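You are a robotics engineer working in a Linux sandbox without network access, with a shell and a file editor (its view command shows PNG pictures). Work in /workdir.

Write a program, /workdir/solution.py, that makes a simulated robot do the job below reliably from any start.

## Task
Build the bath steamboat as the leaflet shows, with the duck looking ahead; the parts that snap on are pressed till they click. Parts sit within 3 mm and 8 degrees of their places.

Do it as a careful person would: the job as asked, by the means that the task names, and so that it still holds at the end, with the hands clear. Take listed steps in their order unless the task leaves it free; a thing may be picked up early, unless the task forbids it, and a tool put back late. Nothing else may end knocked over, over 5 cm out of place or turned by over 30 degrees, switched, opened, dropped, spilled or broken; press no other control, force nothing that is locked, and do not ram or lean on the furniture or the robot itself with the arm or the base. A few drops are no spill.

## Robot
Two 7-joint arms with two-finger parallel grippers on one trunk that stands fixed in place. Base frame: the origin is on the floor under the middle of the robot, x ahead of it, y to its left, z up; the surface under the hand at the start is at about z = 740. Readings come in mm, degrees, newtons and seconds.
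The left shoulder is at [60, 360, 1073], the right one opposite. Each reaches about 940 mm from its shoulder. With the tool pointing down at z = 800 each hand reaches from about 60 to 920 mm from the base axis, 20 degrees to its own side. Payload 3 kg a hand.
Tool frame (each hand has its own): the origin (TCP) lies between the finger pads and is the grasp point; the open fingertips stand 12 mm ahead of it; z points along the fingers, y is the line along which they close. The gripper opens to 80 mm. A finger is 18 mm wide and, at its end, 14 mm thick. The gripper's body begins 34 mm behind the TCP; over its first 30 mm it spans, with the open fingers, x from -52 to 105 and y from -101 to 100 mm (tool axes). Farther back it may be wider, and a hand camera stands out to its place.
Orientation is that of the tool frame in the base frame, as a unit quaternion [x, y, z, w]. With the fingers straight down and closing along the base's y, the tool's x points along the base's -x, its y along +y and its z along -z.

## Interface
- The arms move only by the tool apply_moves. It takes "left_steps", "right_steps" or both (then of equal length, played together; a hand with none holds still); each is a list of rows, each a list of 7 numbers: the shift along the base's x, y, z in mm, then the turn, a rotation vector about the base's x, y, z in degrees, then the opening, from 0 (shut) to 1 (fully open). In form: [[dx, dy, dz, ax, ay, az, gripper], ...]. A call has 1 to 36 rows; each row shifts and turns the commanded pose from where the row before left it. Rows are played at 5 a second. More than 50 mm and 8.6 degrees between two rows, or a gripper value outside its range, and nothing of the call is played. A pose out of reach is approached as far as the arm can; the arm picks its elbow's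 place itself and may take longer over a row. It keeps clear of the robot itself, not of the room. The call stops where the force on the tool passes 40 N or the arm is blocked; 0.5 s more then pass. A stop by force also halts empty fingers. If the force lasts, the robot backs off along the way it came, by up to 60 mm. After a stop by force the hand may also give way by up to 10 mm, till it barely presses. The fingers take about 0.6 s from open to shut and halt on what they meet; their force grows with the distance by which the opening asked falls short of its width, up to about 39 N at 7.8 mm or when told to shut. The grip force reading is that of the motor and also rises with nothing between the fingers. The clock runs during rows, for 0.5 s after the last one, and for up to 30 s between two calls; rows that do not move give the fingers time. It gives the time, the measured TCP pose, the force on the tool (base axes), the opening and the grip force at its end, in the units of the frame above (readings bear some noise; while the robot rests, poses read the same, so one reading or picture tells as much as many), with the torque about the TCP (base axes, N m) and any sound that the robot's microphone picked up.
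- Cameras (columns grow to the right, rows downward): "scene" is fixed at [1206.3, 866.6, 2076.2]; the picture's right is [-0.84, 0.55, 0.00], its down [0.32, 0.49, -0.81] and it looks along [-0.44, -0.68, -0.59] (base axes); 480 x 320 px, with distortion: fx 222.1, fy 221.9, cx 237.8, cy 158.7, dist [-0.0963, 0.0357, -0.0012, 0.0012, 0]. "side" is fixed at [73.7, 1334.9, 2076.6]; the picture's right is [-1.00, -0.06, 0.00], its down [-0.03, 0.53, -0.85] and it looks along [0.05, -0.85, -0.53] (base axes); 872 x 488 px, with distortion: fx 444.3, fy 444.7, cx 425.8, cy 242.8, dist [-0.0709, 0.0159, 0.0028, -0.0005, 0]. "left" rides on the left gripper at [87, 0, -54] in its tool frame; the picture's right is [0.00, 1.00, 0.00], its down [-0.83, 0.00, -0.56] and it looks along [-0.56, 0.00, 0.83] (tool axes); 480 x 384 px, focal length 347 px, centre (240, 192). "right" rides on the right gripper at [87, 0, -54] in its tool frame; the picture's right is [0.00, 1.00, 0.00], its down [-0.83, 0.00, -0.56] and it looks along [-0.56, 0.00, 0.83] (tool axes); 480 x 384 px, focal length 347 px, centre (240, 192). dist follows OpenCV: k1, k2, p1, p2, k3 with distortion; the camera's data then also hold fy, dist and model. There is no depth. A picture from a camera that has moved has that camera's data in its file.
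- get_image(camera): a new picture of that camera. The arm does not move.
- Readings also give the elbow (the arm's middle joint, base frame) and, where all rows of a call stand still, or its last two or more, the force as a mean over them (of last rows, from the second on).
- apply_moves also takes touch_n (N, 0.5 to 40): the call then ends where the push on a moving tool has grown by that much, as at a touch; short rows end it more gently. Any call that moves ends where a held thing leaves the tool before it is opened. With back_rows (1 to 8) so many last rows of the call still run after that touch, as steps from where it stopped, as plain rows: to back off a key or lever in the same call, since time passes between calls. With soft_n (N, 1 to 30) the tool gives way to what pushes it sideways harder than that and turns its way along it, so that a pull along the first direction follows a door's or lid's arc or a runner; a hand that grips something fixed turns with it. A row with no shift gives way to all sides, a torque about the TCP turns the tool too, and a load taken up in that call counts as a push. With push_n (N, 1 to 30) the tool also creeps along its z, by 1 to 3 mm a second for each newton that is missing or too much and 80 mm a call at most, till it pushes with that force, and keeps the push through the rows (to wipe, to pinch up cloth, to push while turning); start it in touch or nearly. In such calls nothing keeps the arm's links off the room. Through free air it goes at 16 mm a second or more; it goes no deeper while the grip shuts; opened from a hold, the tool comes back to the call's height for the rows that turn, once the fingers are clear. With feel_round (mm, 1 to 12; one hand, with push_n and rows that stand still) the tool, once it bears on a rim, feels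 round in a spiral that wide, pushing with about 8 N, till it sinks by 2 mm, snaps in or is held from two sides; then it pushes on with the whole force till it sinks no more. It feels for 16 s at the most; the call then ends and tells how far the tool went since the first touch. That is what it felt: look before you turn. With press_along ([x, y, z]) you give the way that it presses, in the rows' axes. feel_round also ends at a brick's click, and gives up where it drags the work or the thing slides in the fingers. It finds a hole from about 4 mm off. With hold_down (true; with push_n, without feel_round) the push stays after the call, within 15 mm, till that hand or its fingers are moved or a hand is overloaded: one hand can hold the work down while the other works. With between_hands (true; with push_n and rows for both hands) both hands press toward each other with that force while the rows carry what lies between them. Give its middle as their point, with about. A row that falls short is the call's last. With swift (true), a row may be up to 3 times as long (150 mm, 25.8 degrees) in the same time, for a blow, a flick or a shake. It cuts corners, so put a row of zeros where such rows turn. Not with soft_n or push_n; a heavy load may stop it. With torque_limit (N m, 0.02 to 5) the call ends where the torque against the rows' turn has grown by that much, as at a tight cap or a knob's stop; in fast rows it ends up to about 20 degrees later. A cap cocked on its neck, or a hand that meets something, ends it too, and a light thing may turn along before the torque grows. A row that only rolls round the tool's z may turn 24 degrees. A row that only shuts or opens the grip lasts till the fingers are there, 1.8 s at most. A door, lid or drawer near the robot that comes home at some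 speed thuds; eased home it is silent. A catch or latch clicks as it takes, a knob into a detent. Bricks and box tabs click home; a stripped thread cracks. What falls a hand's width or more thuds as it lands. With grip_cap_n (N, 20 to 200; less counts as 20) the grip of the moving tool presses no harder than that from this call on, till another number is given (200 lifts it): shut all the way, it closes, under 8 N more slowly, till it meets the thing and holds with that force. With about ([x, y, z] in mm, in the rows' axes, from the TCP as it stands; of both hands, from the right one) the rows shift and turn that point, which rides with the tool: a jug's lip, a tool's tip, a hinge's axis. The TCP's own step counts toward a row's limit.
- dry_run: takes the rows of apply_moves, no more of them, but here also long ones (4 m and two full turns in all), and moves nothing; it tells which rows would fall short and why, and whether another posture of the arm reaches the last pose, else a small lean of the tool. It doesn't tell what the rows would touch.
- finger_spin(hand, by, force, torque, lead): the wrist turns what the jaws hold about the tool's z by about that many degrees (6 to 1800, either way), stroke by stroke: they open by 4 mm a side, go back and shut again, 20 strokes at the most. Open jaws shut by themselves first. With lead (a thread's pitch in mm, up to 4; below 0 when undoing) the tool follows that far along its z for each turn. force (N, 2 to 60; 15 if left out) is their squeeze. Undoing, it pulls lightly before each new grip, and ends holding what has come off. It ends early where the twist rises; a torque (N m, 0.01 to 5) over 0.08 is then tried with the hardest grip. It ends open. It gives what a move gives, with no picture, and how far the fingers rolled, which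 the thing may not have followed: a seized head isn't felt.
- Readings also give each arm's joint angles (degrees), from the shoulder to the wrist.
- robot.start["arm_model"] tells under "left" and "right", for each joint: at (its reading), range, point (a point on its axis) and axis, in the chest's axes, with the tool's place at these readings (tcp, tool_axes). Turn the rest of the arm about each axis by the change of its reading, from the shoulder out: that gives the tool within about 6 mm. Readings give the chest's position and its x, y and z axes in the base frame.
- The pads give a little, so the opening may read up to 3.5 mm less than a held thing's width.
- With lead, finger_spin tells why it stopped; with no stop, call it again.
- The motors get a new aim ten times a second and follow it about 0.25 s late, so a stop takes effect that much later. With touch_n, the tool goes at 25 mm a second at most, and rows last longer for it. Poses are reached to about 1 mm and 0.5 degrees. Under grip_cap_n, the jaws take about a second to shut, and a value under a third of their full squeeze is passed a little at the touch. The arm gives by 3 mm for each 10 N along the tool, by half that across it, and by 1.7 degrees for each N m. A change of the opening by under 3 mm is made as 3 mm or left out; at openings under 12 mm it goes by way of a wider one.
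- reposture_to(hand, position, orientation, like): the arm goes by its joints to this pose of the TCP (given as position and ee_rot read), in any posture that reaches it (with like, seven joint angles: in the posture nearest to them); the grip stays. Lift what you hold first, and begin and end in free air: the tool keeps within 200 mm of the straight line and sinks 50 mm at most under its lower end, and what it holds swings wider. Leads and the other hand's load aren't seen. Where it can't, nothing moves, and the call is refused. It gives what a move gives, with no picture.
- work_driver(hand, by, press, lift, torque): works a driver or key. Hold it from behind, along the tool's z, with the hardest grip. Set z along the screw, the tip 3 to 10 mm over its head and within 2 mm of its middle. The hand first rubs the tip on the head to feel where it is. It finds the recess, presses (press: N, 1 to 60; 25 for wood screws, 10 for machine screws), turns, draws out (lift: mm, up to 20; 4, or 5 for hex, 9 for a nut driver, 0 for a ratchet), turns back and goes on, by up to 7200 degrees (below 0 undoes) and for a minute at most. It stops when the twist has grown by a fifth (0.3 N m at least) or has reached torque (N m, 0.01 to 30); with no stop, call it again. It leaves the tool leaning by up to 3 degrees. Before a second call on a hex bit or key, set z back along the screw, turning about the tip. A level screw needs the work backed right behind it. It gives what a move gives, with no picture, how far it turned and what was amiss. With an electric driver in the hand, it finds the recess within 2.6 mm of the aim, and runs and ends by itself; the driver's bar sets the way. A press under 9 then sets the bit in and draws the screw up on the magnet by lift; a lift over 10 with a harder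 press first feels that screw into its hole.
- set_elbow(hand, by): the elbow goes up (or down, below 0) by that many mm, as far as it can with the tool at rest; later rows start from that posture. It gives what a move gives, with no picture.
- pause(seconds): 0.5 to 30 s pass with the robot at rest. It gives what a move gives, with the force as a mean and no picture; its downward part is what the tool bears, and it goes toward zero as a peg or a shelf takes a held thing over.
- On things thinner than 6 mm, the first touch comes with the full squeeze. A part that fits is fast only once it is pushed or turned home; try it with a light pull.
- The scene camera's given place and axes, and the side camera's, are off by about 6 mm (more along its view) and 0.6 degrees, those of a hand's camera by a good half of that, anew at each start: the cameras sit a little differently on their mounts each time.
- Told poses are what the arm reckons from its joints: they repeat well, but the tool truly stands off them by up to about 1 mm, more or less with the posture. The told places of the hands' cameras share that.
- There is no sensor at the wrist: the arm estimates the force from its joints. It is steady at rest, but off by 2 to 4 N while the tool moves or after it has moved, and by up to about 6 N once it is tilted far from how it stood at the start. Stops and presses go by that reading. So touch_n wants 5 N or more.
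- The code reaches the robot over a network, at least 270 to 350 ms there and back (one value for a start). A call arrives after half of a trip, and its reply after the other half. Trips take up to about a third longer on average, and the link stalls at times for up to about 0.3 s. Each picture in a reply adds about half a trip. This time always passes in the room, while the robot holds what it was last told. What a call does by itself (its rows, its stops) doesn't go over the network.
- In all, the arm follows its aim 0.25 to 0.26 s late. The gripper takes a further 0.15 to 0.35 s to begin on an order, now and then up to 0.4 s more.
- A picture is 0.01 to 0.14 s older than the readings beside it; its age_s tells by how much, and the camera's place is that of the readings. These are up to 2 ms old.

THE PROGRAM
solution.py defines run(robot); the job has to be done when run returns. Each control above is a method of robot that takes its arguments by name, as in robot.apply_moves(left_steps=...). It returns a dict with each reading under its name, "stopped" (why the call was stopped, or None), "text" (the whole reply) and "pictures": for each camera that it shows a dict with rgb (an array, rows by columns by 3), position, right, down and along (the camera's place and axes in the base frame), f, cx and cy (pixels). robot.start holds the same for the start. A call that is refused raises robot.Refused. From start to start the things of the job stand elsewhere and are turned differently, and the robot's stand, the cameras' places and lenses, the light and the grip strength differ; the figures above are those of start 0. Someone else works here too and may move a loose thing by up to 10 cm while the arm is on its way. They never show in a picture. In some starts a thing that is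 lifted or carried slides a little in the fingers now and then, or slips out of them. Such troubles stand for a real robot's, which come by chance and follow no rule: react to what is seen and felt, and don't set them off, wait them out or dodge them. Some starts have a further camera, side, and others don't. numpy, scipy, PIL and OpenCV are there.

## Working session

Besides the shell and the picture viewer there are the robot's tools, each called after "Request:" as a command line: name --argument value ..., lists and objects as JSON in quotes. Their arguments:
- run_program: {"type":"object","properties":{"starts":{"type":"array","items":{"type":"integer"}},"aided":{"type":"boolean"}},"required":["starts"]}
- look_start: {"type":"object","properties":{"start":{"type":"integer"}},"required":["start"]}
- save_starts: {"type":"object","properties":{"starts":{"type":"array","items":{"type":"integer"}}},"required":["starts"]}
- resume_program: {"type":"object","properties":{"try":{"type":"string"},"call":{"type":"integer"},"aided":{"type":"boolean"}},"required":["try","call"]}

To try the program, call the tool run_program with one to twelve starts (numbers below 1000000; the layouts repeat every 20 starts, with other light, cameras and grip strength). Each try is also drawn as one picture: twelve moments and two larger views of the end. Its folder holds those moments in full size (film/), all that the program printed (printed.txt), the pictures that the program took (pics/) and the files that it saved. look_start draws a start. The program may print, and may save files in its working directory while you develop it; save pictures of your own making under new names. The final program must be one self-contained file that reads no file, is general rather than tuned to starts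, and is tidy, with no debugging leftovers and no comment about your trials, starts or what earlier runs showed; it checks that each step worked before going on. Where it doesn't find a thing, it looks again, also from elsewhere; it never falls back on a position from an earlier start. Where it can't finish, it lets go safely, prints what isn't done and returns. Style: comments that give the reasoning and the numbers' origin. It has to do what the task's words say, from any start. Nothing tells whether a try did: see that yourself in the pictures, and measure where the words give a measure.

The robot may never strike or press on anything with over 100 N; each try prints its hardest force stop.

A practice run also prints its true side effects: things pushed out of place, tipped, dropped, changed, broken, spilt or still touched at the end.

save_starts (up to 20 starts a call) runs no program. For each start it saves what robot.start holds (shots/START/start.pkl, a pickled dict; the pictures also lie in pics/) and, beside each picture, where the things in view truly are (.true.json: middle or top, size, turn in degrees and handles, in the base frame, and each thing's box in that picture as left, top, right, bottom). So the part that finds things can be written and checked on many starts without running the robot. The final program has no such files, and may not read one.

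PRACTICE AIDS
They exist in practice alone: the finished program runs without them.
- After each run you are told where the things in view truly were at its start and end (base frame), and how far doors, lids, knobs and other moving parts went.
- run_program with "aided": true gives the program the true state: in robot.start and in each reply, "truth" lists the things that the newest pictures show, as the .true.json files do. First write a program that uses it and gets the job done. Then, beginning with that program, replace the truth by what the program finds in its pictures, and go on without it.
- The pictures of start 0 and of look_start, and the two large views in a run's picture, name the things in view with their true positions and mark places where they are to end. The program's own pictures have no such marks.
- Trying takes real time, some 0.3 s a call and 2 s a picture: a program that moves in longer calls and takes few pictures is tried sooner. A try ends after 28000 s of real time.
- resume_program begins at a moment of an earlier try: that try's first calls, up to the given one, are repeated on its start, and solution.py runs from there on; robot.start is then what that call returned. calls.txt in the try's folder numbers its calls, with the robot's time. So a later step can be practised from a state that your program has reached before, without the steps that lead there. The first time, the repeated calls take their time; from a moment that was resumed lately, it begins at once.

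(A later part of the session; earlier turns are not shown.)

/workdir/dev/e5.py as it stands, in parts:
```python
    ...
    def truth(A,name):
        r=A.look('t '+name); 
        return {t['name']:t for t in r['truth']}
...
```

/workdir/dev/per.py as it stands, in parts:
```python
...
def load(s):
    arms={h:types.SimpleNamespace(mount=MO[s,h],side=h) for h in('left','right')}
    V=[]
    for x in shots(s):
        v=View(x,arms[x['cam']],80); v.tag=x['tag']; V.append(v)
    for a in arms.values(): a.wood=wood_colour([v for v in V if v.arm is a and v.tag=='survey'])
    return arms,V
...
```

```bash
cd /workdir && cat src/d_arm.py src/e_plan.py
```

```text
# ======================================================================================
# The arms: kinematics and moves
# ======================================================================================

DOWN = pose(axes=np.diag([-1.0, 1.0, -1.0]))       # fingers down, camera toward the robot
WIDEST = 80.0                                      # the gripper's full opening


class Trouble(Exception):
    """A step has not worked out; whoever catches this looks again and tries anew."""


class Chain:
    """An arm's joints, from the model that the robot gives."""

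    def __init__(self, model, chest):
        self.at = np.array(model['at'])
        self.low, self.high = np.array(model['range']).T
        self.axes, self.points = unit(model['axis']), apply(chest, model['point'])
        self.tool = chest @ pose(model['tcp'], Rotation.from_matrix(np.array(model['tool_axes']).T).as_matrix())
        self.cross = np.array([np.cross(np.eye(3), axis) for axis in self.axes])
        self.shoulder = self.points[0]

    def forward(self, joints):
        """For rows of joint angles: the tool's poses, and each joint's axis and a point on it."""
        angle = np.radians(joints - self.at)[..., None, None]
        turns = np.eye(3) + np.sin(angle) * self.cross + (1 - np.cos(angle)) * (self.cross @ self.cross)
        R, p = np.eye(3), np.zeros(3)
        axes, points = np.zeros((2, len(joints), 7, 3))
        for j in range(7):
            axes[:, j], points[:, j] = R @ self.axes[j], R @ self.points[j] + p
            R = R @ turns[:, j]
            p = points[:, j] - R @ self.points[j]
        T = np.tile(np.eye(4), (len(joints), 1, 1))
        T[:, :3, :3], T[:, :3, 3] = R @ self.tool[:3, :3], R @ self.tool[:3, 3] + p
        return T, axes, points

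    def solve(self, goals, rounds=25):
        """Joint angles with the elbow up for each of the goals, and the miss (mm) that is left.

        Damped least squares. The last joint turns freely here; room() tells if it is in range."""
        joints = np.tile([0.0, 30, 0, 100, 0, 50, 0], (len(goals), 1))
        joints[:, 0] = self.axes[0, 2] * heading((goals[:, :3, 3] - self.shoulder).T)
        T, axes, _ = self.forward(joints)
        joints[:, 6] = np.degrees(np.arctan2((np.cross(T[:, :3, 1], goals[:, :3, 1]) * axes[:, 6]).sum(1),
                                             (T[:, :3, 1] * goals[:, :3, 1]).sum(1)))
        lever = 200                                  # mm that a radian of the tool's turn counts for
        for _ in range(rounds):
            T, axes, points = self.forward(joints)
            twist = np.radians(rotvec(goals[:, :3, :3] @ T[:, :3, :3].transpose(0, 2, 1)))
            miss = np.c_[goals[:, :3, 3] - T[:, :3, 3], lever * twist]
            size = np.linalg.norm(miss, axis=1)
            if size.max() < 0.1:
                break
            J = np.concatenate([np.cross(axes, T[:, None, :3, 3] - points), lever * axes], axis=2)
            damping = (20 + 0.1 * size ** 2)[:, None, None] * np.eye(6)
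            step = np.degrees(J @ np.linalg.solve(J.transpose(0, 2, 1) @ J + damping, miss[..., None]))[..., 0]
            joints += step / np.maximum(1, abs(step).max(1, keepdims=True) / 25)
            joints[:, :6] = np.clip(joints[:, :6], self.low[:6], self.high[:6])
        middle = (self.low[6] + self.high[6]) / 2
        joints[:, 6] = (joints[:, 6] - middle + 180) % 360 - 180 + middle
        return joints, size

    def room(self, joints):
        """Degrees that the tightest joint has left to its limit."""
        return np.minimum(joints - self.low, self.high - joints).min(-1)


class Arm:
    """One arm with its gripper and camera."""

    def __init__(self, robot, side):
        self.robot, self.side, self.reading = robot, side, robot.start
        chest = pose(robot.start['chest position'], np.transpose(robot.start['chest axes']))
        self.chain = Chain(robot.start['arm_model'][side], chest)
        self.opening = float(self.read('grip_width'))
        self.heard = []
        self.mount = np.eye(4)                       # the camera's true pose in its told frame
        # The tool's told place and the camera's disagree by about a millimetre. All that is
        # seen is in the camera's terms, so the tool's readings are brought into these.
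        self.offsets = []

    def read(self, name):
        return np.array(self.reading[f'{self.side}_{name}'], float)

    @property
    def offset(self):
        return np.median(self.offsets[-5:], axis=0) if self.offsets else np.zeros(3)

    @property
    def tool(self):
        return pose(self.read('position') + self.offset, Rotation.from_quat(self.read('ee_rot')).as_matrix())

    def look(self):
        view = View(self.robot.get_image(camera=self.side)['pictures'][self.side], self, self.read('grip_width'))
        self.offsets.append(view.tool[:3, 3] - self.read('position'))
        return view

    def _note(self, reply):
        self.reading = reply
        self.heard += str(reply.get('heard', '')).replace(',', ' ').split()
        return reply['stopped']

    def play(self, way, rest=0, **options):
        """Goes through the poses, one a row, and stands for `rest` rows. Gives why it stopped, if so."""
        way = [self.tool, *way]
        steps = [difference(b, a) for a, b in zip(way, way[1:])] + [np.zeros(6)] * rest
        rows = [[*map(float, step), self.opening / WIDEST] for step in steps]
        for first in range(0, len(rows), 36):
            stopped = self._note(self.robot.apply_moves(**{self.side + '_steps': rows[first:first + 36]}, **options))
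            if stopped:
                return stopped
        return None

    def go(self, goal, step=30, **options):
        """In a straight line, by `step` mm a row."""
        return self.play(line(self.tool, goal, step), **options)

    def settle(self, goal, within=0.6):
        """Closes in on a goal nearby. The joints stick by about 0.5 mm, so this is tried thrice at most."""
        for _ in range(3):
            distance, angle = gap(self.tool, goal)
            if distance < within and angle < within:
                return
            stopped = self.go(goal, step=15, rest=1)
            if stopped:
                raise Trouble(stopped)
        if max(gap(self.tool, goal)) > 2.5:
            raise Trouble('the arm falls short of its goal')

    def set_opening(self, width):
        self.opening = float(np.clip(width, 0, WIDEST))
        return self.play([], rest=1)

    def reposture(self, goal, joints):
        self._note(self.robot.reposture_to(hand=self.side, position=(goal[:3, 3] - self.offset).tolist(),
                                           orientation=Rotation.from_matrix(goal[:3, :3]).as_quat().tolist(),
                                           like=joints.tolist()))

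    def way_to(self, goal, joints):
        """A straight way to the goal, on which the hand turns as it would if the joints went
        straight to theirs. The shortest turn could wind the wrist into its limit."""
        start, now = self.tool, self.read('joint angles')
        part = np.linspace(0, 1, 2 + int(max(gap(start, goal)[0] / 15, abs(joints - now).max() / 4)))
        way = self.chain.forward(now + part[:, None] * (joints - now))[0]
        early, late = difference(start, way[0]), difference(goal, way[-1])
        way = np.array([nudge(T, (1 - t) * early + t * late) for T, t in zip(way, part)])
        way[:, :3, 3] = start[:3, 3] + part[:, None] * (goal[:3, 3] - start[:3, 3])
        return way


def line(start, goal, step):
    """Poses from start (left out) to goal, `step` mm or 8 degrees apart at most (a row may turn 8.6)."""
    distance, angle = gap(start, goal)
    count = int(max(distance / step, angle / 8)) + 1
    return [nudge(start, difference(goal, start) * (k + 1) / count) for k in range(count)]


def paced(way, step=40):
    """Thins out a close-set way (its start is left out) to rows of `step` mm or 8 degrees."""
    way = [way[0]] + [T for a, b in zip(way, way[1:]) for T in line(a, b, step / 8)]
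    rows, last = [], way[0]
    for T, following in zip(way[1:], way[2:]):
        distance, angle = gap(last, following)
        if distance > step or angle > 8.3:
            rows.append(last := T)
    return rows + [way[-1]]


# ======================================================================================
# Planning: which arm takes a part how, and where it puts it. Choices are ranked by costs
# that stand for risk: 0 is comfortable, 3 is about as risky as one more regrasp.
# ======================================================================================

REGRASP = 3.0
BACK = 62.0                   # from this far back along the tool's z, the camera has the grasp point in mid-picture
HAND_GAP = 5.0                # between an open finger and a part that is handed over

# Where on the pad (x, z) the part is met. Near the floor only the pad's lowest corner gets down to it.
ON_PAD = np.array([(0, z) for z in (-4, 0, 3, 5.5, 7.5, 9, 10)] + [
    (side * x, z) for side in BOTH for x, z in ((3, 2), (3, 5.5), (3, 8), (5, 5.5), (5, 7.5), (5, 9), (6.5, 7), (6.5, 9.5))])

# A grip: the tool's pose in the part's frame and the width between the pads, the same two before the
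# fingers close, a cost, and the number of the aim, which grips share if they differ only in the place on the pad.
GRIP = [('pose', 'd', (4, 4)), ('width', 'd'), ('start', 'd', (4, 4)), ('span', 'd'), ('cost', 'd'), ('aim', 'i')]
# kind 'home' or 'table': the goal is the part's pose. Kind 'hand': the goal is the other hand's grip.
Leg = collections.namedtuple('Leg', 'cost arm grip kind goal', defaults=[None] * 4)


def excess(value, unit_of_cost):
    return (np.maximum(value, 0) / unit_of_cost) ** 2


def closing_lines(hold, up):
    """The lines along which the fingers can close on a hold, as (line, twist).

    One line is made level for the way the part lies now, since near the floor a slant would keep one finger
    too high. Where there is no room for it, the hand may come twisted and turn the part as it closes."""
    if hold.across is None:
        lines = [turn(Z, angle)[:3, 0] for angle in range(0, 180, 15)]
        level = unit(np.cross(up, Z)) if abs(up[2]) < 0.9 else None
    else:
        lines = [hold.across]
        level = unit(hold.across - up * (up @ hold.across)) if abs(up @ hold.across) < 0.4 else None
    twists = [] if level is None else [0, -6, 6, -13, 13] + [-25, 25, -40, 40] * (hold.width < 20)
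    return [(side * across, twist) for side in BOTH for across, twist in
            [*zip(lines, itertools.repeat(0)), *zip(itertools.repeat(level), twists)]]


def grips_for(part, up):
    """All grips on a part that lies with this side up (in its own frame)."""
    pitches = np.array([turn(Y, pitch) for pitch in np.arange(0, 360, 7.5)])
    margin = np.minimum(9 - abs(ON_PAD[:, 0]), 12 - ON_PAD[:, 1])
    grips, count = [], itertools.count()
    for hold in HOLDS[part]:
        backs = np.array([shift(-x, 0, -z - hold.lead) for x, z in ON_PAD])
        for across, twist in closing_lines(hold, up):
            side = unit(np.cross(across, X if abs(across[2]) > 0.5 else -Z))
            twisted = shift(*hold.point) @ turn(up, twist) @ inv(shift(*hold.point))
            skew = np.radians(abs(twist) + (0 if hold.across is None else angle_between(abs(across), hold.across)))
            widest = hold.width / np.cos(skew) + 21 * np.tan(skew) + 1.6
            for aim in pose(hold.point, np.c_[side, across, np.cross(side, across)]) @ pitches:
                if twist and aim[:3, 2] @ up > -0.6:
                    continue
                x, y, z = (apply(inv(twisted @ aim), part.skin(2.5)) - backs[:, None, :3, 3]).transpose(2, 0, 1)
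                spans = 2 * (abs(y) * ((abs(y) < widest / 2 + 35) & (z < 13) & (abs(x) < 10.5))).max(1)
                at_palm = ((z < -43) | (z < -31) & (abs(x) < 23)).any(1)
                cost, number = hold.cost + bool(twist) + excess(np.degrees(skew), 22) + excess(8 - margin, 4), next(count)
                grips += [(aim @ backs[k], hold.width, twisted @ aim @ backs[k], max(spans[k] - 0.8, hold.width), cost[k], number)
                          for k in np.flatnonzero((spans < widest) & ~at_palm)]
    return np.rec.array(grips, dtype=GRIP)


class Room:
    """What stands on the table, as maps of heights with ever wider margins round the things."""
    MARGINS = (1.5, 3, 6, 12)
    GAPS = {2: 1.2, 4: 0.3, 7: 0}                   # between an open finger and the part, with their costs

    def __init__(self, table, things):
        self.table, heights = table, table.heights.copy()
        for shape, T in things:
            raise_heights(heights, shape, T)
        standing = np.where(heights > table.ground, heights, 0)
        self.free = COARSE.distance_to(COARSE.taken_from(cv2.dilate(standing, FINE.disc(2))) > 0)
        self.maps = np.array([np.maximum(table.ground + 0.3, cv2.dilate(standing, FINE.disc(margin)) + min(margin, 3) * 0.7)
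                              for margin in self.MARGINS], 'f')
        self.wide = cv2.dilate(COARSE.taken_from(self.maps[-1]), COARSE.disc(40))

    def headroom(self, tools, cloud, maps, openings=None):
        """For each map and each of the tool's poses: how far the cloud's lowest point is above the map."""
        result = np.zeros((len(maps), len(tools)))
        for first in range(0, len(tools), 500):
            some = slice(first, first + 500)
            points = np.repeat(cloud[None].astype('f'), len(tools[some]), axis=0)
            if openings is not None:
                points[..., 1] += np.where(cloud[:, 1] < 0, -0.5, 0.5) * openings[some, None]
            points = points @ tools[some, :3, :3].transpose(0, 2, 1).astype('f') + tools[some, None, :3, 3].astype('f')
            at = np.ravel_multi_index(FINE.index(points), FINE.size)
            result[:, some] = [(points[..., 2] - heights.take(at)).min(1) for heights in maps]
        return result

    def finger_costs(self, tools, widths):
        """The cost of having the fingers round a part at these poses, and the best opening to come and go with."""
        costs, worst = [], np.zeros(len(tools))
        for gap_, cost in self.GAPS.items():
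            ok = np.isfinite(worst) & (widths + 2 * gap_ <= WIDEST)
            tight = self.headroom(tools[ok], FINGER_CLOUD, self.maps, widths[ok] + 2 * gap_) < 0
            worst[~ok] = np.inf
            worst[ok] = np.maximum(worst[ok], np.select(tight, [np.inf, 2, 0.5, 0.1]))
            costs.append(worst + cost)
        return np.min(costs, axis=0), widths + 2 * np.array(list(self.GAPS))[np.argmin(costs, axis=0)]

    def palm_costs(self, tools):
        """The cost of having the rest of the hand at these poses and on the way there."""
        tight = [self.headroom(tools @ shift(z=-back), PALM.skin(10), self.maps[2:]) < 3 for back in (0, BACK / 2)]
        return np.select(np.any(tight, axis=0), [np.inf, 0.7])

    def arm_costs(self, arm, tools):
        """The cost of reaching these poses: the arm is soft when nearly straight (elbow at 27 degrees)."""
        costs = np.full(len(tools), np.inf)
        near_enough = np.linalg.norm(tools[:, :3, 3] - 200 * tools[:, :3, 2] - arm.chain.shoulder, axis=1) < 830
        if near_enough.any():
            joints, miss = arm.chain.solve(tools[near_enough])
            wrist = arm.chain.forward(joints)[2][:, 4]
            spare = np.array([arm.chain.room(joints), joints[:, 3] - 27, wrist[:, 2] - self.wide[COARSE.index(wrist)]])
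            cost = excess(np.subtract([[25], [45], [110]], spare), np.array([[10], [20], [20]])).sum(0)
            possible = (miss < 1) & (spare > [[6], [9], [75]]).all(0)
            costs[near_enough] = np.where(possible, cost + excess(25 - joints[:, 5], 20), np.inf)
        return costs

    def costs(self, arms, places, grips):
        """The cost of holding a part, for each arm, each place of the part and each grip."""
        costs = np.full((len(arms), len(places), len(grips)), np.inf)
        # The fingers close along a fairly level line and point more or less down.
        upward = np.einsum('pi,gij->jpg', places[:, 2, :3], grips.pose[:, :3, :3])
        place, grip = np.nonzero((abs(upward[1]) < 0.35) & (upward[2] < -0.08))
        tools = places[place] @ grips.pose[grip]
        _, some, same = np.unique(np.c_[place, grips.aim[grip]], axis=0, return_index=True, return_inverse=True)
        reach = np.array([self.arm_costs(arm, tools[some])[same.ravel()] for arm in arms])
        cost = np.where(np.isfinite(reach).any(0), excess(angle_between(tools[:, :3, 2], -Z), 45), np.inf)
        ok = np.isfinite(cost)
        cost[ok] += self.finger_costs(tools[ok], grips.width[grip[ok]])[0]
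        ok = np.isfinite(cost)
        cost[ok] += self.palm_costs(tools[ok])
        costs[:, place, grip] = reach + cost
        return costs

    def spots(self, shoulder, count=3):
        """Places on the table or a tray with much room round them, within easy reach."""
        places = COARSE.points(0)
        places[..., 2] = COARSE.taken_from(self.table.ground)
        score = (excess(100 - self.free, 25) + excess(100 - self.table.inland, 20)
                 + excess(np.linalg.norm((places - shoulder)[..., :2], axis=2) - 600, 70))
        score[(self.free < 40) | (self.table.inland < 45)] = np.inf
        found = []
        while len(found) < count and np.isfinite(score.min()):
            found.append(places.reshape(-1, 3)[score.argmin()])
            score[np.linalg.norm(places - found[-1], axis=2) < 80] = np.inf
        return found


FINGER_CLOUD = np.vstack([(Shape(finger_solids(0)[:3]).skin(4) + 0.01 * Y) * [1, side, 1] for side in BOTH])


def thinned(costs, grips, most, each=3):
    """The numbers of the cheapest grips, no more than `each` for one aim."""
    taken, order = collections.Counter(), []
    for k in np.argsort(costs)[:np.isfinite(costs).sum()]:
        taken[grips.aim[k]] += 1
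        if taken[grips.aim[k]] <= each:
            order.append(k)
    return np.array(order[:most], int)


def laid(part, rest, spot, yaw):
    """The pose of a part that is 1 mm short of lying on this spot."""
    T = turn(Z, yaw) @ rest @ shift(*-part.middle)
    return shift(*spot) @ shift(z=1 - apply(T, part.corners)[:, 2].min()) @ T


@functools.lru_cache(None)
def swept_fingers(width):
    """The room that the fingers need to open from a grip and draw back."""
    inner = np.array([[1, 0, 1]])
    return Shape([(colour, np.vstack([points, points * inner + np.sign(points * Y) * width / 2]))
                  for colour, points in finger_solids(width + 2 * HAND_GAP)], spacing=100)


def clash_costs(givers, takers):
    """For each pair of grips on one part: the cost of having both hands there at once."""
    costs = np.full((len(takers), len(givers)), np.inf)
    palm = PALM.skin(14)[PALM.skin(14)[:, 2] > -140]
    for k, giver in enumerate(givers):
        for j, place in enumerate(inv(giver.pose) @ takers.pose):
            if place[2, 2] < 0.2:                     # the hands come from well apart
                own, tips = swept_fingers(giver.width), apply(place, swept_fingers(takers.width[j]).skin(4))
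                fine = own.depths(tips).min()
                if fine > 2:
                    body = apply(place, palm)
                    rough = min(PALM.depths(np.vstack([tips, body])).min(), own.depths(body).min())
                    costs[j, k] = excess(6 - fine, 3) + excess(20 - rough, 9) if rough > 7 else np.inf
    return costs


class Planner:
    """Finds the legs by which a part gets to one of the goals, which have the given costs."""

    def __init__(self, room, arms, part, T, goals, goal_costs=0.0):
        self.room, self.arms, self.part, self.start = room, arms, part, T
        self.goals, self.goal_costs = np.array(goals), np.reshape(goal_costs, (-1, 1))
        self.grips = grips_for(part, T[2, :3])
        self.plain = self.grips[(self.grips.pose == self.grips.start).all((1, 2))]
        # A part is put down as it lies now, or on another of its sides.
        self.rests = [pose(axes=T[:3, :3]) if T[2, :3] @ part.twin_near(rest, T)[2, :3] > 0.8 else rest for rest in part.rests]

    def first_leg(self, failed=()):
        """The best way to go on from where the part lies. `failed` lists legs that did not work."""
        coming = self.grips.copy()
        coming.pose, coming.width = coming.start, coming.span
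        costs = self.room.costs(self.arms, self.start[None], coming)[:, 0] + self.grips.cost
        for leg in failed:
            alike = (self.grips.start[:, :3, :3] * leg.grip.start[:3, :3]).sum((1, 2)) > 2.9
            costs[self.arms.index(leg.arm), alike] += REGRASP / 2
        some = thinned(costs.min(0), self.grips, 250)
        return self.best(self.grips[some], costs[:, some])

    def held_leg(self, arm, grip):
        """The best way to go on for an arm that holds the part."""
        return self.best(np.rec.array([tuple(grip)], dtype=GRIP), np.array([[0 if a is arm else np.inf] for a in self.arms]))

    def best(self, grips, so_far):
        ways = [(0, 'home', self.homing), (REGRASP, 'hand', self.handing)]
        ways += [(REGRASP * (1.3 if k < self.part.usual else 3), 'table', functools.partial(self.laying, rest))
                 for k, rest in enumerate(self.rests) if self.part is not MAST or abs(rest[2, 2]) < 0.5]
        leg = Leg(np.inf)
        for toll, kind, way in ways:
            # What is left to do after a regrasp costs about 1 at the least.
            some = so_far.min(0) + toll + bool(toll) * (REGRASP if kind == 'table' and leg.kind == 'hand' else 1) < leg.cost
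            if some.any():
                goals, costs = way(grips[some])
                costs = costs + so_far[:, None, some] + toll
                if costs.min(initial=np.inf) < leg.cost:
                    arm, goal, grip = np.unravel_index(costs.argmin(), costs.shape)
                    leg = Leg(costs.min(), self.arms[arm], grips[some][grip], kind, goals[goal])
        return leg

    # Each of the three ways gives its goals, and the costs to the end for each arm, goal and grip.

    def homing(self, grips):
        # A leaning hand swerves when it presses, since the arm is softer along the tool than across it.
        lean = angle_between(np.einsum('pij,gj->pgi', self.goals[:, :3, :3], grips.pose[:, :3, 2]), -Z)
        presses = self.part in STEPS and STEPS[self.part].snaps
        costs = self.room.costs(self.arms, self.goals, grips)
        return self.goals, costs + self.goal_costs + excess(lean, 12 if presses else 25)

    def takers(self):
        """Good grips for the last leg, and their costs for each arm."""
        grips = self.plain[angle_between(self.plain.pose[:, :3, 2] @ self.goals[0, :3, :3].T, -Z) < 10]
        costs = self.homing(grips)[1].min(1) + grips.cost if len(self.goals) < ROUND else np.tile(grips.cost, (2, 1))
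        some = thinned(costs.min(0) + angle_between(grips.pose[:, :3, 2], -Z) / 20, grips, 100, each=2)
        return grips[some], costs[:, some]

    def handing(self, grips):
        takers, costs = self.takers
        return takers, clash_costs(grips, takers) + costs[::-1, :, None]

    @functools.lru_cache(8)
    def places(self, rest):
        """Poses in which the part can be put down with this side up, and the costs from there on."""
        shoulder = min((arm.chain.shoulder for arm in self.arms), key=lambda at: np.linalg.norm(at - self.start[:3, 3]))
        places = np.array([laid(self.part, np.array(rest), spot, yaw)
                           for spot in self.room.spots(shoulder) for yaw in range(0, 360, 30)]).reshape(-1, 4, 4)
        lying = shift(z=-1) @ places
        sample_ = self.room.costs(self.arms, lying[:12:4], self.plain).min((0, 1), initial=np.inf)
        grips = self.plain[thinned(sample_ + self.plain.cost, self.plain, 80)]
        onward = self.homing(grips)[1].min(1)
        if onward.min(initial=np.inf) > REGRASP:
            onward = np.minimum(onward, REGRASP + self.handing(grips)[1].min(1, initial=np.inf))
        costs = self.room.costs(self.arms, lying, grips) + (onward + grips.cost)[:, None]
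        return places, costs.min((0, 2), initial=np.inf)

    def laying(self, rest, grips):
        places, onward = self.places(tuple(map(tuple, rest)))
        return places, self.room.costs(self.arms, places, grips) + onward[:, None]

    def meeting(self, giver, giving, taking):
        """Where and how to hold the part out to the other hand: both hands lean apart like a V,
        low over a clear piece of table, so that a part that slips has not far to fall."""
        taker = self.arms[self.arms[0] is giver]
        up, apart = unit(-giving[:3, 2] - taking[:3, 2]), unit(taking[:3, 2] - giving[:3, 2])
        apart *= np.sign(giver.chain.shoulder[1])
        level = inv(pose((giving[:3, 3] + taking[:3, 3]) / 2, np.c_[np.cross(apart, up), apart, up]))
        turns = np.array([turn(Z, yaw) @ turn(Y, lean) @ turn(X, bias) @ level
                          for yaw in (-40, -20, 0, 20, 40) for lean in (0, -25) for bias in (-15, 0, 15)])
        spots = np.array(list(itertools.product(range(600, 800, 60), range(-240, 241, 60), TABLE + np.array([80, 120, 170]))))
        at = COARSE.index(spots)
        safety = excess(120 - self.room.table.inland[at], 25) + excess(50 - self.room.free[at], 50) + (spots[:, 2] - TABLE) / 80
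        poses = np.array([shift(*spot) @ turns for spot in spots]).reshape(-1, 4, 4)
        costs = np.repeat(safety, len(turns))
        for arm, grip in ((giver, giving), (taker, taking)):
            for back in (0, BACK + 40):
                ok = np.isfinite(costs)
                tools = poses[ok] @ grip @ shift(z=-back)
                costs[ok] += self.room.arm_costs(arm, tools) / 2
                low = self.room.headroom(tools, np.vstack([PALM.skin(20), FINGER_CLOUD[::4]]), self.room.maps[3:])[0]
                costs[ok] += np.where(low > 15, excess(35 - low, 25), np.inf)
        if np.isinf(costs.min()):
            raise Trouble('there is no room to hand the part over')
        return poses[costs.argmin()], costs.min()


def berths(room, arms, places):
    """Places for the hull with their costs, the best first; and the cost of the place where it is.

    Each seat should be in easy reach of the arm that is nearer to its part. The boat grows 170 mm
    tall, so it should keep a hand's half width from the parts that go on late."""
    hull = places[HULL]
    poses = np.array([hull] + [shift(x, y, TABLE) @ turn(Z, yaw) for yaw in range(0, 360, 15)
                               for x in range(540, 800, 20) for y in range(-240, 241, 20)])
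    outline = COARSE.index(HULL.skin(15) @ poses[:, :3, :3].transpose(0, 2, 1) + poses[:, None, :3, 3])
    free, inland = room.free[outline].min(1), room.table.inland[outline].min(1)
    costs = excess(35 - free, 12) + excess(70 - inland, 20)
    for part in STEPS:
        lies = apply(places[part], part.middle)
        shoulder = min((arm.chain.shoulder for arm in arms), key=lambda at: np.linalg.norm(at - lies))
        seats = (poses @ part.seat)[:, :2, 3]
        costs += excess(np.linalg.norm(seats - shoulder[:2], axis=1) - 660, 120)
        along, beside = np.einsum('pi,pij->jp', lies[:2] - poses[:, :2, 3], poses[:, :2, :2])
        costs += excess(110 - np.hypot(np.maximum(abs(along) - 110, 0), np.maximum(abs(beside) - 40, 0)), 40)
    stay, costs = costs[0], np.where((free > 12) & (inland > 30), costs, np.inf)
    best = np.argsort(costs)[:40]
    return poses[best], costs[best], stay
```

```bash
cd /workdir && for f in dev/t_plan.py dev/per.py dev/t_survey.py dev/data.py dev/e6.py dev/dbg2.py dev/view.py; do echo "#### $f"; cat $f; done
```

```text
#### dev/t_plan.py
exec(open('dev/per.py').read())
for f in('src/d_arm.py','src/e_plan.py'): exec(open(f).read())
from multiprocessing import Pool
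cv2.setNumThreads(1)
st=pickle.load(open('shots/0/start.pkl','rb')); rb=types.SimpleNamespace(start=st)
ARMS=[Arm(rb,'left'),Arm(rb,'right')]
F=pickle.load(open('tmp/found.pkl','rb'))
def table_of(s):
    f=f'tmp/table{s}.pkl'
    if not os.path.exists(f):
        arms,V=load(s); SV=[v for v in V if v.tag=='survey']; t=Table(SV,F[s]['hull']); d=dict(t.__dict__); d['trays']=[T for _,T in t.trays]; pickle.dump(d,open(f,'wb'))
    t=Table.__new__(Table); t.__dict__=pickle.load(open(f,'rb')); t.trays=list(zip(TRAYS.values(),t.trays)); return t
sg=lambda t:np.sign(t[2,0]+1e-3)*angle_between(t[:3,2],-Z)
def show(part,T,leg):
    if not np.isfinite(leg.cost): return f'{part.name} NONE'
    return f"{part.name[:7]}:{leg.arm.side[0]} {leg.kind} c{leg.cost:.1f} w{leg.grip.width:.0f} {sg(T@leg.grip.start):.0f}"+(f" tw{gap(leg.grip.start,leg.grip.pose)[1]:.0f}" if gap(leg.grip.start,leg.grip.pose)[1]>1 else "")
def simulate(tb,places,only=None):
    out=[]; t0=time.time()
    room=Room(tb,[(p,T) for p,T in places.items() if p is not HULL])
    goals,vals,stay=berths(room,ARMS,places)
    leg=Planner(room,ARMS,HULL,places[HULL],goals,vals).first_leg()
    out.append(f'stay {stay:.1f} c{leg.cost:.1f}'+(f' {leg.goal[:2,3]} {heading(leg.goal[:3,0]):.0f}' if leg.arm else ''))
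    if leg.cost<stay: places[HULL]=leg.goal
    for part in STEPS:
        seat=places[HULL]@part.seat; room=Room(tb,[(p,T) for p,T in places.items() if p is not part])
        for k in range(4*(only is None or part in only)):
            pl=Planner(room,ARMS,part,places[part],seat@part.twins); leg=pl.first_leg(); o=show(part,places[part],leg)
            if leg.kind=='hand':
                W,c=pl.meeting(leg.arm,leg.grip.pose,leg.goal.pose); l2=pl.held_leg(ARMS[ARMS[0] is leg.arm],leg.goal)
                o+=f' m{c:.1f}@{W[2,3]-740:.0f} w{leg.goal.width:.0f} {l2.kind}{l2.cost:.1f}'
            out+=[o]*bool(leg.cost>3.9 or leg.kind!='home')
            if leg.kind!='table': break
            places[part]=shift(z=-1)@leg.goal
        places[part]=seat
    return out,time.time()-t0
def up(tb,p,T):
    c=apply(T,p.corners); return shift(z=max(0,(tb.floor(c)-c[:,2]).max()))@T
def one(s):
    tb=table_of(s); return s,*simulate(tb,{P[n]:up(tb,P[n],T) for n,T in F[s].items()})
if __name__=='__main__':
    with Pool(2) as pool:
        for s,out,t in pool.imap(one,eval(sys.argv[1])): print(s,f'({t:.0f}s)',' | '.join(out),flush=True)
#### dev/per.py
import types
exec(open('dev/data.py').read())
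for f in('src/a_geom.py','src/b_parts.py','src/c_see.py','src/c_seek.py','src/c_table.py'): exec(open(f).read())
P=dict(hull=HULL,deck=DECK,cabin=CABIN,wheel=WHEEL,motor=MOTOR,duck=DUCK,house=HOUSE,roof=ROOF,ring=RING,stack=STACKS[0],stack2=STACKS[1],winder=WINDER,ballast=BALLAST,mast=MAST)
allT=pickle.load(open('tmp/truth.pkl','rb')); MO=pickle.load(open('tmp/mounts.pkl','rb'))
def load(s):
    arms={h:types.SimpleNamespace(mount=MO[s,h],side=h) for h in('left','right')}
    V=[]
    for x in shots(s):
        v=View(x,arms[x['cam']],80); v.tag=x['tag']; V.append(v)
    for a in arms.values(): a.wood=wood_colour([v for v in V if v.arm is a and v.tag=='survey'])
    return arms,V
def err(n,T,s):
    p=P[n]; c=apply(T,p.middle); best=None
    for k,t in allT[s]:
        if k==n.rstrip('2'):
            d=c-t['centre']
            if best is None or np.linalg.norm(d)<np.linalg.norm(best[0]): best=(d,t)
    d,t=best
    yaw=heading(T[:3,0]); tilt=angle_between(T[:3,2],Z)
    return d,yaw,t['yaw'],tilt,t['tilt']
def overlay(v,shape,T,screens=(),out=240,pad=10):
    e=Edges(v,shape,T,3,[*v.screens,*screens],5000)
    c=v.project(apply(T,shape.corners)); lo,hi=np.maximum(c.min(0),0),np.minimum(c.max(0),v.size); m=(lo+hi)/2; r=max((hi-lo).max()/2,5)+pad
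    k=out/(2*r); A=np.array([[k,0,-(m[0]-r)*k],[0,k,-(m[1]-r)*k]])
    im=(255*(cv2.warpAffine(v.rgb,A,(out,out),flags=cv2.INTER_CUBIC)/255.)**.8).astype(np.uint8)
    _,w=e.misses(T,.8)
    for p,q in zip(e.pixel,w): cv2.circle(im,tuple(np.int32((p-(m-r))*k*8)),7,(0,255,0) if q>.3 else (255,0,255),-1,cv2.LINE_AA,3)
    return im
#### dev/t_survey.py
exec(open('dev/per.py').read())
from multiprocessing import Pool
cv2.setNumThreads(1)
def judge(n,T,s,tol=4,atol=12):
    p=P[n]; d,y,ty,tl,ttl=err(n,T,s); dy=(y-ty+180)%360-180; f=len(p.twins) if not p.round and n!='ballast' else 2
    bad=np.linalg.norm(d)>tol or (abs(tl-ttl)>atol and n!='ballast') or (not p.round and abs((dy+180/f)%(360/f)-180/f)>atol)
    return bad,f'{s} {n:7s} d{d.round(1)} y{dy:4.0f} t{tl:3.0f}/{ttl} roll{np.degrees(np.arcsin(T[2,0])):4.0f}'
def one(s):
    arms,V=load(s); SV=[v for v in V if v.tag=='survey']; out=[];res={};t0=time.time();ims=[]
    H=search(HULL,SV,[],lambda p:np.full(len(p),TABLE),lambda p:True)
    tb=Table(SV,H); others=[*tb.trays]
    for n,p in P.items():
        T=H if n=='hull' else search(p,SV,others,tb.floor,tb.holds)
        if T is None: out.append(f'{s} {n} none'); continue
        bad,o=judge(n,T,s)
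        if bad: out.append(o)
        others.append((p,T)); res[n]=T
    for n,tag in (('winder','wing winder'),('ballast','ballast bar'),('duck','duck captain'),('mast','flag mast')):
        vs=[v for v in V if v.tag==tag]; p=P[n]; oth=[o for o in others if o[0] is not p]; c=apply(res[n],p.middle)
        T=res[n]; old=[v for v in SV if off_centre(v,c)<.85]
        T,e=fit(p,T,vs[:1]+old,resting(T,p,tb.floor),(6,4,2.5,1.5,1),oth); b2,o2=judge(n,T,s,2.8,4)
        m=Evidence(vs[0],p,oth,2).weigh(T)[1]
        if b2 or e[0]<.55 or m<.6: out.append(f'close {o2} {e} {m:.2f}')
        res[n]=T
        if n in('duck','mast'): ims.append(overlay(vs[0],p,T,oth))
    return s,out,res,time.time()-t0,ims
if __name__=='__main__':
    A={};I=[]
    with Pool(2) as pool:
        for s,out,res,t,ims in pool.imap(one,eval(sys.argv[1])):
            A[s]=res; I+=ims
            for o in out: print(o)
    print('time',t); pickle.dump(A,open('tmp/found.pkl','wb')); save('tmp/v.png',montage(I,8,1,[i//2 for i in range(len(I))]))
#### dev/data.py
import pickle,sys,glob,os,time
sys.path.insert(0,'dev')
from view import montage,save
import numpy as np
np.set_printoptions(precision=2,suppress=True,linewidth=200)
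NAMES={'boat hull':'hull','ballast bar':'ballast','clockwork motor':'motor','paddle wheel':'wheel','flag mast':'mast','life ring':'ring','wing winder':'winder','boat deck':'deck','boat cabin':'cabin','smokestack':'stack','wheelhouse':'house','wheelhouse roof':'roof','duck captain':'duck','boat tray':'blue tray','boat fittings tray':'grey tray','steamboat leaflet':'leaflet'}
def shots(s): return pickle.load(open([f for r in('008','009','010') for f in glob.glob(f'runs/{r}_start{s}/shots.pkl')][0],'rb'))
def truths(S):
    T={}
    for s in S:
        for t in s['truth'] or []:
            k=(NAMES.get(t['name'],t['name']),)+tuple(t['centre'])
            if not any(o[0]==k[0] and np.abs(np.array(o[1:])-k[1:]).max()<4 for o in T): T[k]=t
    return [(k[0],t) for k,t in T.items()]
#### dev/e6.py
import pickle
np.set_printoptions(precision=1,suppress=True,linewidth=200)
def aim(t,yaw,pitch,d):
    R=turn(Z,yaw)@turn(Y,-pitch)@DOWN; return shift(*(np.array(t)-apply(R@CAMERA,[0,0,d])))@R
def run(robot):
    shots=[]; A={s:Arm(robot,s) for s in('left','right')}; log=open('log.txt','w'); truth={}
    def fly(a,T):
        q,e=a.chain.solve(T[None]); way=a.way_to(T,q[0]); way[1:-1,2,3]=np.maximum(way[1:-1,2,3],880)
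        st=a.play(paced(list(way)),rest=1); print(a.side,T[:3,3],e,q[0].round(),a.read('joint angles').round(),np.array(gap(a.tool,T)),a.reading['time'],file=log)
        if st: print(st)
    def look(a,tag):
        r=robot.get_image(camera=a.side); shots.append(dict(r['pictures'][a.side],tag=tag,cam=a.side,T=a.tool,width=80,truth=r['truth']))
        for t in r['truth']: truth[t['name'],tuple(t['centre'])]=t
    def park(a): fly(a,shift(420,540*(1 if a.side=='left' else -1),1020)@DOWN)
    def best(a,c,d,tilts):
        C=np.array([aim(c,y,p,d) for y,p in tilts]); q,e=a.chain.solve(C); return C[np.argmin(e+np.maximum(0,20-a.chain.room(q))+np.arange(len(C))*.01)]
    for a in A.values(): a.opening=80; park(a)
    for s,sg in(('left',1),('right',-1)):
        a=A[s]
        for x,y in((720,500),(720,290),(720,80)):
            fly(a,aim((x,sg*y,740),90*sg,-34,360)); look(a,'survey')
        things=list(truth.values()); h=[t for t in things if t['name']=='boat hull'][0]['centre']
        az=heading(np.array(h)-a.chain.shoulder)
        for yaw,p,d in((az+90*sg,0,260),(az,0,260),(az-80*sg,0,260)):
            fly(a,best(a,h,d,[(yaw,p),(yaw,p+15),(yaw,p-15),(az,p+15)])); look(a,'hull')
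        for t in things:
            if t['name'] in(('wing winder','ballast bar') if sg>0 else ('flag mast','duck captain')):
                c=t['centre']; az=heading(np.array(c)-a.chain.shoulder)
                fly(a,best(a,c,165,[(az,0),(az,15),(az,30)])); look(a,t['name'])
                if t['name']!='ballast bar': fly(a,best(a,c,185,[(az+160,-30),(az+180,-34),(az-160,-30),(az+180,-50),(az,30)])); look(a,t['name'])
        park(a)
    pickle.dump(shots,open('shots.pkl','wb'))
#### dev/dbg2.py
exec(open('dev/t_plan.py').read().split("if __name__")[0])
def case(s,name):
    tb=table_of(s); places={P[n]:up(tb,P[n],T) for n,T in F[s].items()}
    room=Room(tb,[(p,T) for p,T in places.items() if p is not HULL]); places[HULL]=berths(room,ARMS,places)[0][0]; part=P[name]
    for p in STEPS:
        if p is part: break
        places[p]=places[HULL]@p.seat
    room=Room(tb,[(p,T) for p,T in places.items() if p is not part]); T=places[part]; seat=places[HULL]@part.seat
    G=grips_for(part,T[2,:3]); print('==',s,name,'up',T[2,:3],apply(T,part.middle),'axis',T[:3,2])
    tools=T@G.start; ok=(abs(tools[:,2,1])<.35)&(tools[:,2,2]<-.55); tools=tools[ok]; g=G[ok]
    f=room.finger_costs(tools,g.span)[0]+g.cost; pa=room.palm_costs(tools); a=np.min([room.arm_costs(x,tools) for x in ARMS],0)
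    for w in np.unique(g.width):
        m=g.width==w; print(' w',w,'n',m.sum(),'f',np.isfinite(f[m]).sum(),'palm',np.isfinite(pa[m]).sum(),'arm',np.isfinite(a[m]).sum(),'f+p',np.isfinite((f+pa)[m]).sum(),'f+a',np.isfinite((f+a)[m]).sum(),'p+a',np.isfinite((pa+a)[m]).sum(),'best %.1f'%(f+pa+a)[m].min())
    c=apply(T,part.middle); i,j=FINE.index(c); h=tb.heights.copy()
    for p,t in places.items(): raise_heights(h,p,t)
    im=np.pad(h,130,mode='edge')[i:i+260,j:j+260][::-1,::-1]; return cv2.applyColorMap(np.uint8(np.clip(np.sqrt(np.clip(im-738,0,None))*24,0,255)),cv2.COLORMAP_TURBO)[...,::-1]
C=[a.split(':') for a in sys.argv[1:]]
save('tmp/v.png',montage([case(int(s),n) for s,n in C],4,1.4,sys.argv[1:]))
#### dev/view.py
import pickle,sys,numpy as np,cv2
def montage(ims,cols,scale=1,labels=None):
    ims=[cv2.resize(i,None,fx=scale,fy=scale,interpolation=cv2.INTER_CUBIC if scale>=1 else cv2.INTER_AREA) for i in ims]
    h=max(i.shape[0] for i in ims); w=max(i.shape[1] for i in ims)
    rows=(len(ims)+cols-1)//cols
    W=np.zeros((rows*h,cols*w,3),np.uint8)
    for k,i in enumerate(ims):
        y,x=k//cols*h,k%cols*w; W[y:y+i.shape[0],x:x+i.shape[1]]=i
        if labels: cv2.putText(W,str(labels[k]),(x+3,y+14),0,0.5,(0,0,0),3); cv2.putText(W,str(labels[k]),(x+3,y+14),0,0.5,(255,255,255),1)
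    return W
def save(name,im): cv2.imwrite(name,im[...,::-1])
if __name__=='__main__':
    S=pickle.load(open(sys.argv[1]+'/shots.pkl','rb'))
    idx=eval(sys.argv[2]) if len(sys.argv)>2 and sys.argv[2]!='all' else range(len(S))
    cols=int(sys.argv[3]) if len(sys.argv)>3 else 4
    sc=float(sys.argv[4]) if len(sys.argv)>4 else 1
    save('tmp/v.png',montage([S[i]['rgb'] for i in idx],cols,sc,[f"{i} {S[i]['tag']}" for i in idx]))
```

```bash
cd /workdir && (OMP_NUM_THREADS=1 OPENBLAS_NUM_THREADS=1 nohup python dev/t_plan.py "range(6,20)" > tmp/plan6_19.txt 2>&1 &) ; cat dev/e5.py; echo; cat runs/007_start0/printed.txt | head -70; python - <<'E'
import pickle
T=pickle.load(open('tmp/truth.pkl','rb'))
for k,t in T[0][:4]: print(k,t)
E
```

```text
def run(robot):
    shots=[]; L=XArm(robot,'left',shots); R=XArm(robot,'right',shots)
    def exact(A,T,**kw):
        A.cmd=A.T(); A.go(T,wait=1,**kw)
    def truth(A,name):
        r=A.look('t '+name); 
        return {t['name']:t for t in r['truth']}
    R.go(top(450,-450,1000,0),far=True)
    H=shift(740,-13,740)@turn(Z,79)
    jobs=[(L,'motor',shift(710,285,744)@turn(Z,-90),top(0,0,20,0),48,shift(-44,0,6)@turn(Z,180),10),
      (L,'ballast',shift(710,370,744)@turn(Z,-90),top(0,0,15,0),34,shift(29,0,6)@turn(Z,180),8),
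      (L,'wheel',shift(780,374,770)@turn(Z,-90),top(0,0,19,0),62,shift(-106,0,30)@turn(Z,180),16),
      (L,'deck',shift(637,302,744)@turn(Z,-90),top(-20,0,23.5,0),56,shift(52,0,28),9),
      (R,'ring',shift(740,-267,744)@turn(Z,9),top(0,0,13.5,0),50,shift(87,0,38)@turn(Z,0),24),
      (L,'cabin',shift(790,227,744)@turn(Z,-76),top(0,0,24,0),62,shift(24,0,38),14),
      (R,'house',shift(554,-249,740)@turn(Z,16),top(0,0,24,0),50,shift(42,0,68),10),
      (R,'roof',shift(752,-348,744)@turn(Z,127-180),top(0,0,23,0),34,shift(42,0,90),9)]
    prev=L
    for A,name,P,G,w,S,depth in jobs:
        print('=====',name)
        if A is not prev: prev.cmd=prev.T(); prev.go(top(450,450*(1 if prev is L else -1),1000,0),far=True)
        prev=A
        if name in('deck','cabin'): pass
        T=P@G; A.cmd=A.T(); A.go(shift(z=130)@T,g=w/80,far=True,tag=name); exact(A,shift(z=40)@T); exact(A,T,step=20); A.grip(0); 
        got=A.T(); A.go(shift(z=130)@T)
        G=inv(P)@got; G[1,3]=0
        T=H@S@G; A.cmd=A.T(); A.go(shift(z=90)@T,far=True); exact(A,shift(z=depth+6)@T); exact(A,shift(z=depth+3)@T); tr=truth(A,name)
        print({k:(v['centre'],v['yaw'],v['tilt']) for k,v in tr.items() if name[:4] in k or 'hull' in k})
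        A.cmd=A.T(); A.go(shift(z=-3)@T,step=3,touch_n=6); f0=None
        for k in range(14):
            A.call([[0,0,-1,0,0,0,0],[0]*7]); F=A.last[A.h+'_wrist_force']
            print('  d',difference(A.T(),T),'F',F,{k:v for k,v in A.last.items() if 'sound' in k or 'heard' in k})
            if F[2]>(30 if name!='wheel' else 12): break
        print(A.last['text'][-400:])
        A.cmd=A.T(); A.go(shift(z=.5)@T); A.grip(min(w,A.last[A.h+'_grip_width']+10)/80); A.go(shift(z=90)@T); tr=truth(A,name+' done')
        for k,v in tr.items():
            if name[:4] in k or 'hull' in k: print(k,v['centre'],v['yaw'],v['tilt'],'in hull',apply(inv(H),v['centre']))
        v=tr['boat hull']; H=shift(v['centre'][0],v['centre'][1],740)@turn(Z,v['yaw'])
    pickle.dump(shots,open('shots.pkl','wb'))

r  at [ 450.  -450.4 1000.4] err [ 0.   -0.4   0.4  -0.11 -0.11  0.23] q [ -4 -20  -9 151  -4  49 -10] F [0.6, 0.4, 0.4] w 79.9 0.0 t 2.1
===== motor
l motor at [709.5 284.6 893.3] err [-0.5  -0.4  -0.7   0.16  0.   -0.  ] q [ -1  31   8 103  -6  47 -80] F [0.4, -0.4, 0.2] w 48.1 0.1 t 6.4
l  at [709.9 285.1 804. ] err [-0.1   0.1   0.    0.08  0.08  0.16] q [  0  40   7 102  -8  38 -78] F [-0.5, 1.6, -0.2] w 48.1 0.1 t 7.8
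l  at [710.4 284.6 765.9] err [ 0.4  -0.4   1.9   0.24  0.24  0.08] q [  0  45   7 100  -8  36 -78] F [-1.0, 0.5, 5.5] w 48.1 0.2 t 9.4
   NOTE left_mean force [-0.46, 0.32, 5.08]
   NOTE right_mean force [1.41, 1.31, 0.21]
l grip at [710.  284.5 765.9] err [ 0.   -0.5   1.9  -0.    0.32  0.08] q [  0  45   7 100  -8  36 -78] F [-0.5, 0.4, 5.0] w 31.1 39.0 t 11.4
l  at [710.  285.  894.6] err [ 0.    0.    0.6  -0.08  0.24  0.08] q [ -2  31   9 103  -6  47 -79] F [0.4, -0.1, -0.4] w 31.1 38.9 t 13.0
l  at [732.1 -55.9 857.3] err [ 0.59  0.78 -0.6  -0.31 -0.38 -0.2 ] q [ 25  63  13  52 -13  66 -65] F [0.6, -0.3, -0.2] w 31.1 39.1 t 16.3
l  at [730.9 -57.7 783.6] err [-0.61 -1.02 -0.3  -0.03  0.   -0.2 ] q [ 26  72  12  47 -13  63 -65] F [1.6, 1.6, 0.8] w 31.1 39.2 t 18.5
l  at [731.5 -56.8 781.2] err [-0.01 -0.12  0.3  -0.03  0.    0.37] q [ 26  72  12  47 -13  63 -65] F [0.2, -0.3, 1.1] w 31.1 38.9 t 19.7
{'boat hull': ([740.0, -13.0, 760.0], 79.0, 0), 'clockwork motor': ([731.0, -56.0, 782.0], -101.0, 0)}
   STOP stopped in row 6 (left hand): the force on the tool changed by as much as was asked; the commanded pose now lies on the row's line, as far along as the tool got
   NOTE stopped in row 6 (left hand) the force on the tool changed by as much as was asked; the commanded pose now lies on the row's line, as far along as the tool got
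l  at [732.4 -56.8 768. ] err [ 0.89 -0.12  3.1  -0.03  0.   -0.2 ] q [ 26  74  12  44 -13  63 -65] F [1.1, -0.2, 3.1] w 31.1 38.8 t 22.6
  d [ 0.69 -0.02  0.   -0.03  0.   -0.12] F [0.5, 0.0, 3.6] {}
  d [ 1.19 -0.32  0.   -0.05 -0.16 -0.12] F [0.4, 0.2, 4.7] {}
  d [ 0.99 -0.22  0.   -0.05 -0.16 -0.12] F [1.8, -0.3, 5.3] {}
  d [ 0.89 -0.22  0.   -0.12 -0.07 -0.11] F [-0.3, 0.0, 8.6] {}
  d [ 0.99 -0.32  0.   -0.12 -0.07 -0.11] F [-0.4, -0.3, 8.9] {}
  d [ 1.29 -0.42  0.   -0.12 -0.07 -0.11] F [-0.5, -0.2, 10.7] {}
  d [ 1.59 -0.82 -0.1  -0.12 -0.07 -0.11] F [-0.8, 1.0, 11.4] {}
  d [ 1.59 -0.82 -0.1  -0.12 -0.07 -0.11] F [0.6, 1.5, 12.9] {}
  d [ 1.59 -0.82 -0.1  -0.12 -0.07 -0.2 ] F [-0.5, -0.5, 13.0] {}
  d [ 1.69 -0.92 -0.1  -0.14 -0.23 -0.2 ] F [-2.8, 0.0, 15.6] {}
  d [ 2.39 -1.22 -0.1  -0.14 -0.23 -0.2 ] F [-1.3, 2.2, 15.8] {}
  d [ 2.99 -1.32 -0.1  -0.06 -0.32 -0.12] F [-0.3, -1.4, 15.8] {}
  d [ 3.19 -1.52 -0.2   0.1  -0.33 -0.12] F [-3.8, 5.9, 22.5] {}
  d [ 3.39 -1.82 -0.4  -0.06 -0.32 -0.2 ] F [-0.9, -0.5, 19.1] {}
0]
right_wrist_force: [1.0, 0.5, -0.1]
right_ft_torque: [-0.05, 0.01, -0.12]
right_grip_width: 79.9
right_grip_force: 0.0
right_joint angles: [-4.3, -20.2, -8.7, 151.2, -4.4, 48.9, -9.7]
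right_elbow: [26.1, -370.0, 1397.9]
left joints allow a turn about the tool's z of: [150.0, -190.0]
chest position: [-0.7, 0.0, 1072.9]
chest axes: [[1.0, 0.0, 0.0006], [0.0, 1.0, -0.0001], [-0.0006, 0.0001, 1.0]]
l  at [731.7 -56.9 767.3] err [ 0.19 -0.22 -1.1  -0.24 -0.46 -0.2 ] q [ 26  73  12  46 -13  61 -65] F [4.1, 0.7, 18.5] w 31.1 38.5 t 41.3
   NOTE left_mean force [1.7, -0.04, -0.46]
   NOTE right_mean force [0.79, 0.32, -0.19]
l grip at [731.  -57.  767.2] err [-0.51 -0.32 -1.2  -0.15 -0.39 -0.2 ] q [ 26  73  12  47 -13  61 -65] F [1.7, -0.2, -0.5] w 41.2 0.0 t 43.2
l  at [728.5 -55.3 844.3] err [ -3.01   1.38 -13.6    0.41   0.37   0.37] q [ 25  64  13  52 -13  66 -64] F [0.4, 0.5, -1.5] w 41.2 0.2 t 44.5
boat hull [739.0, -13.0, 760.0] 79.0 0 in hull [-0.19  0.98 20.  ]
clockwork motor [730.0, -57.0, 769.0] -101.0 0 in hull [-45.1    1.42  29.  ]
===== ballast
l ballast at [709.  370.  889.8] err [-1.    0.    0.8  -0.41 -0.24 -0.32] q [-10  30  10 105  -6  46 -87] F [0.6, -0.6, 0.6] w 34.2 0.0 t 47.9
l  at [710.8 370.4 797.9] err [ 0.8   0.4  -1.1   0.41  0.24  0.16] q [ -8  40   8 103  -9  38 -85] F [1.0, 0.9, -0.3] w 34.2 0.0 t 49.5
l  at [713.2 369.  771.8] err [ 3.2  -1.   12.8   0.08 -2.51 -0.16] q [ -8  43   8 103 -10  32 -84] F [-4.4, -1.3, 22.7] w 33.1 0.0 t 50.9
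   STOP stopped in row 1 (left hand): the force on the tool passed its limit at 40 N (the readings are from after the stop); the commanded pose is now the measured one
   NOTE left_mean force [-2.62, -0.93, 21.37]
   NOTE right_mean force [2.12, 1.21, -0.5]
   NOTE stops so far 1, the hardest at 40 N
   NOTE stopped in row 1 (left hand) the force on the tool passed its limit at 40 N (the readings are from after the stop); the commanded pose is now the measured one
l grip at [711.7 368.7 768.1] err [0. 0. 0. 0. 0. 0.] q [ -8  44   8 103 -10  32 -85] F [-0.4, 1.0, 4.4] w 19.3 39.7 t 52.3
   NOTE stops so far 1, the hardest at 40 N
l  at [709.7 370.7 889. ] err [-0.3   0.7   0.   -0.08 -0.4  -0.08] q [-11  30  11 105  -7  45 -86] F [1.0, 0.3, -1.3] w 0.0 28.3 t 53.8
   NOTE stops so far 1, the hardest at 40 N
l  at [744.   13.3 860.6] err [-0.29 -0.89  0.5   0.17  0.15  0.53] q [ 18  55  14  68 -15  58 -67] F [0.1, 1.3, 0.2] w 0.0 27.8 t 56.2
   NOTE stops so far 1, the hardest at 40 N
l  at [744.7  14.5 783. ] err [ 0.41  0.31 -1.1  -0.01 -0.16 -0.61] q [ 18  62  14  66 -16  52 -68] F [0.9, -0.2, -0.3] w 0.0 28.0 t 57.6
   NOTE stops so far 1, the hardest at 40 N
l  at [743.9  13.4 781.1] err [-0.39 -0.79  0.   -0.01 -0.16 -0.04] q [ 18  62  14  66 -16  52 -68] F [1.9, 1.0, 0.0] w 0.0 27.9 t 58.9
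{'boat hull': ([739.0, -13.0, 760.0], 79.0, 0), 'ballast bar': ([711.0, 370.0, 752.0], -91.0, 0)}
   NOTE stops so far 1, the hardest at 40 N
l  at [745.4  14.9 767.8] err [1.11 0.71 0.7  0.18 0.15 0.21] q [ 18  64  13  64 -16  52 -67] F [0.5, 1.1, 1.4] w 0.0 27.5 t 61.2
   NOTE stops so far 1, the hardest at 40 N
  d [ 0.81  0.71 -3.7   0.18  0.15  0.21] F [0.0, 0.4, 0.9] {}
hull {'name': 'boat hull', 'centre': [740.0, -13.0, 760.0], 'size': [238.0, 80.0, 40.0], 'yaw': 79.0, 'tilt': 0, 'foot_top_z': [740.0, 780.0]}
ballast {'name': 'ballast bar', 'centre': [710.0, 370.0, 752.0], 'size': [50.0, 20.0, 16.0], 'yaw': -90.0, 'tilt': 0, 'foot_top_z': [744.0, 760.0]}
motor {'name': 'clockwork motor', 'centre': [710.0, 285.0, 767.0], 'size': [38.0, 32.0, 46.0], 'yaw': -90.0, 'tilt': 0, 'foot_top_z': [744.0, 790.0]}
wheel {'name': 'paddle wheel', 'centre': [780.0, 374.0, 770.0], 'size': [52.0, 52.0, 82.0], 'yaw': -90.0, 'tilt': 90, 'foot_top_z': [743.0, 797.0]}
```

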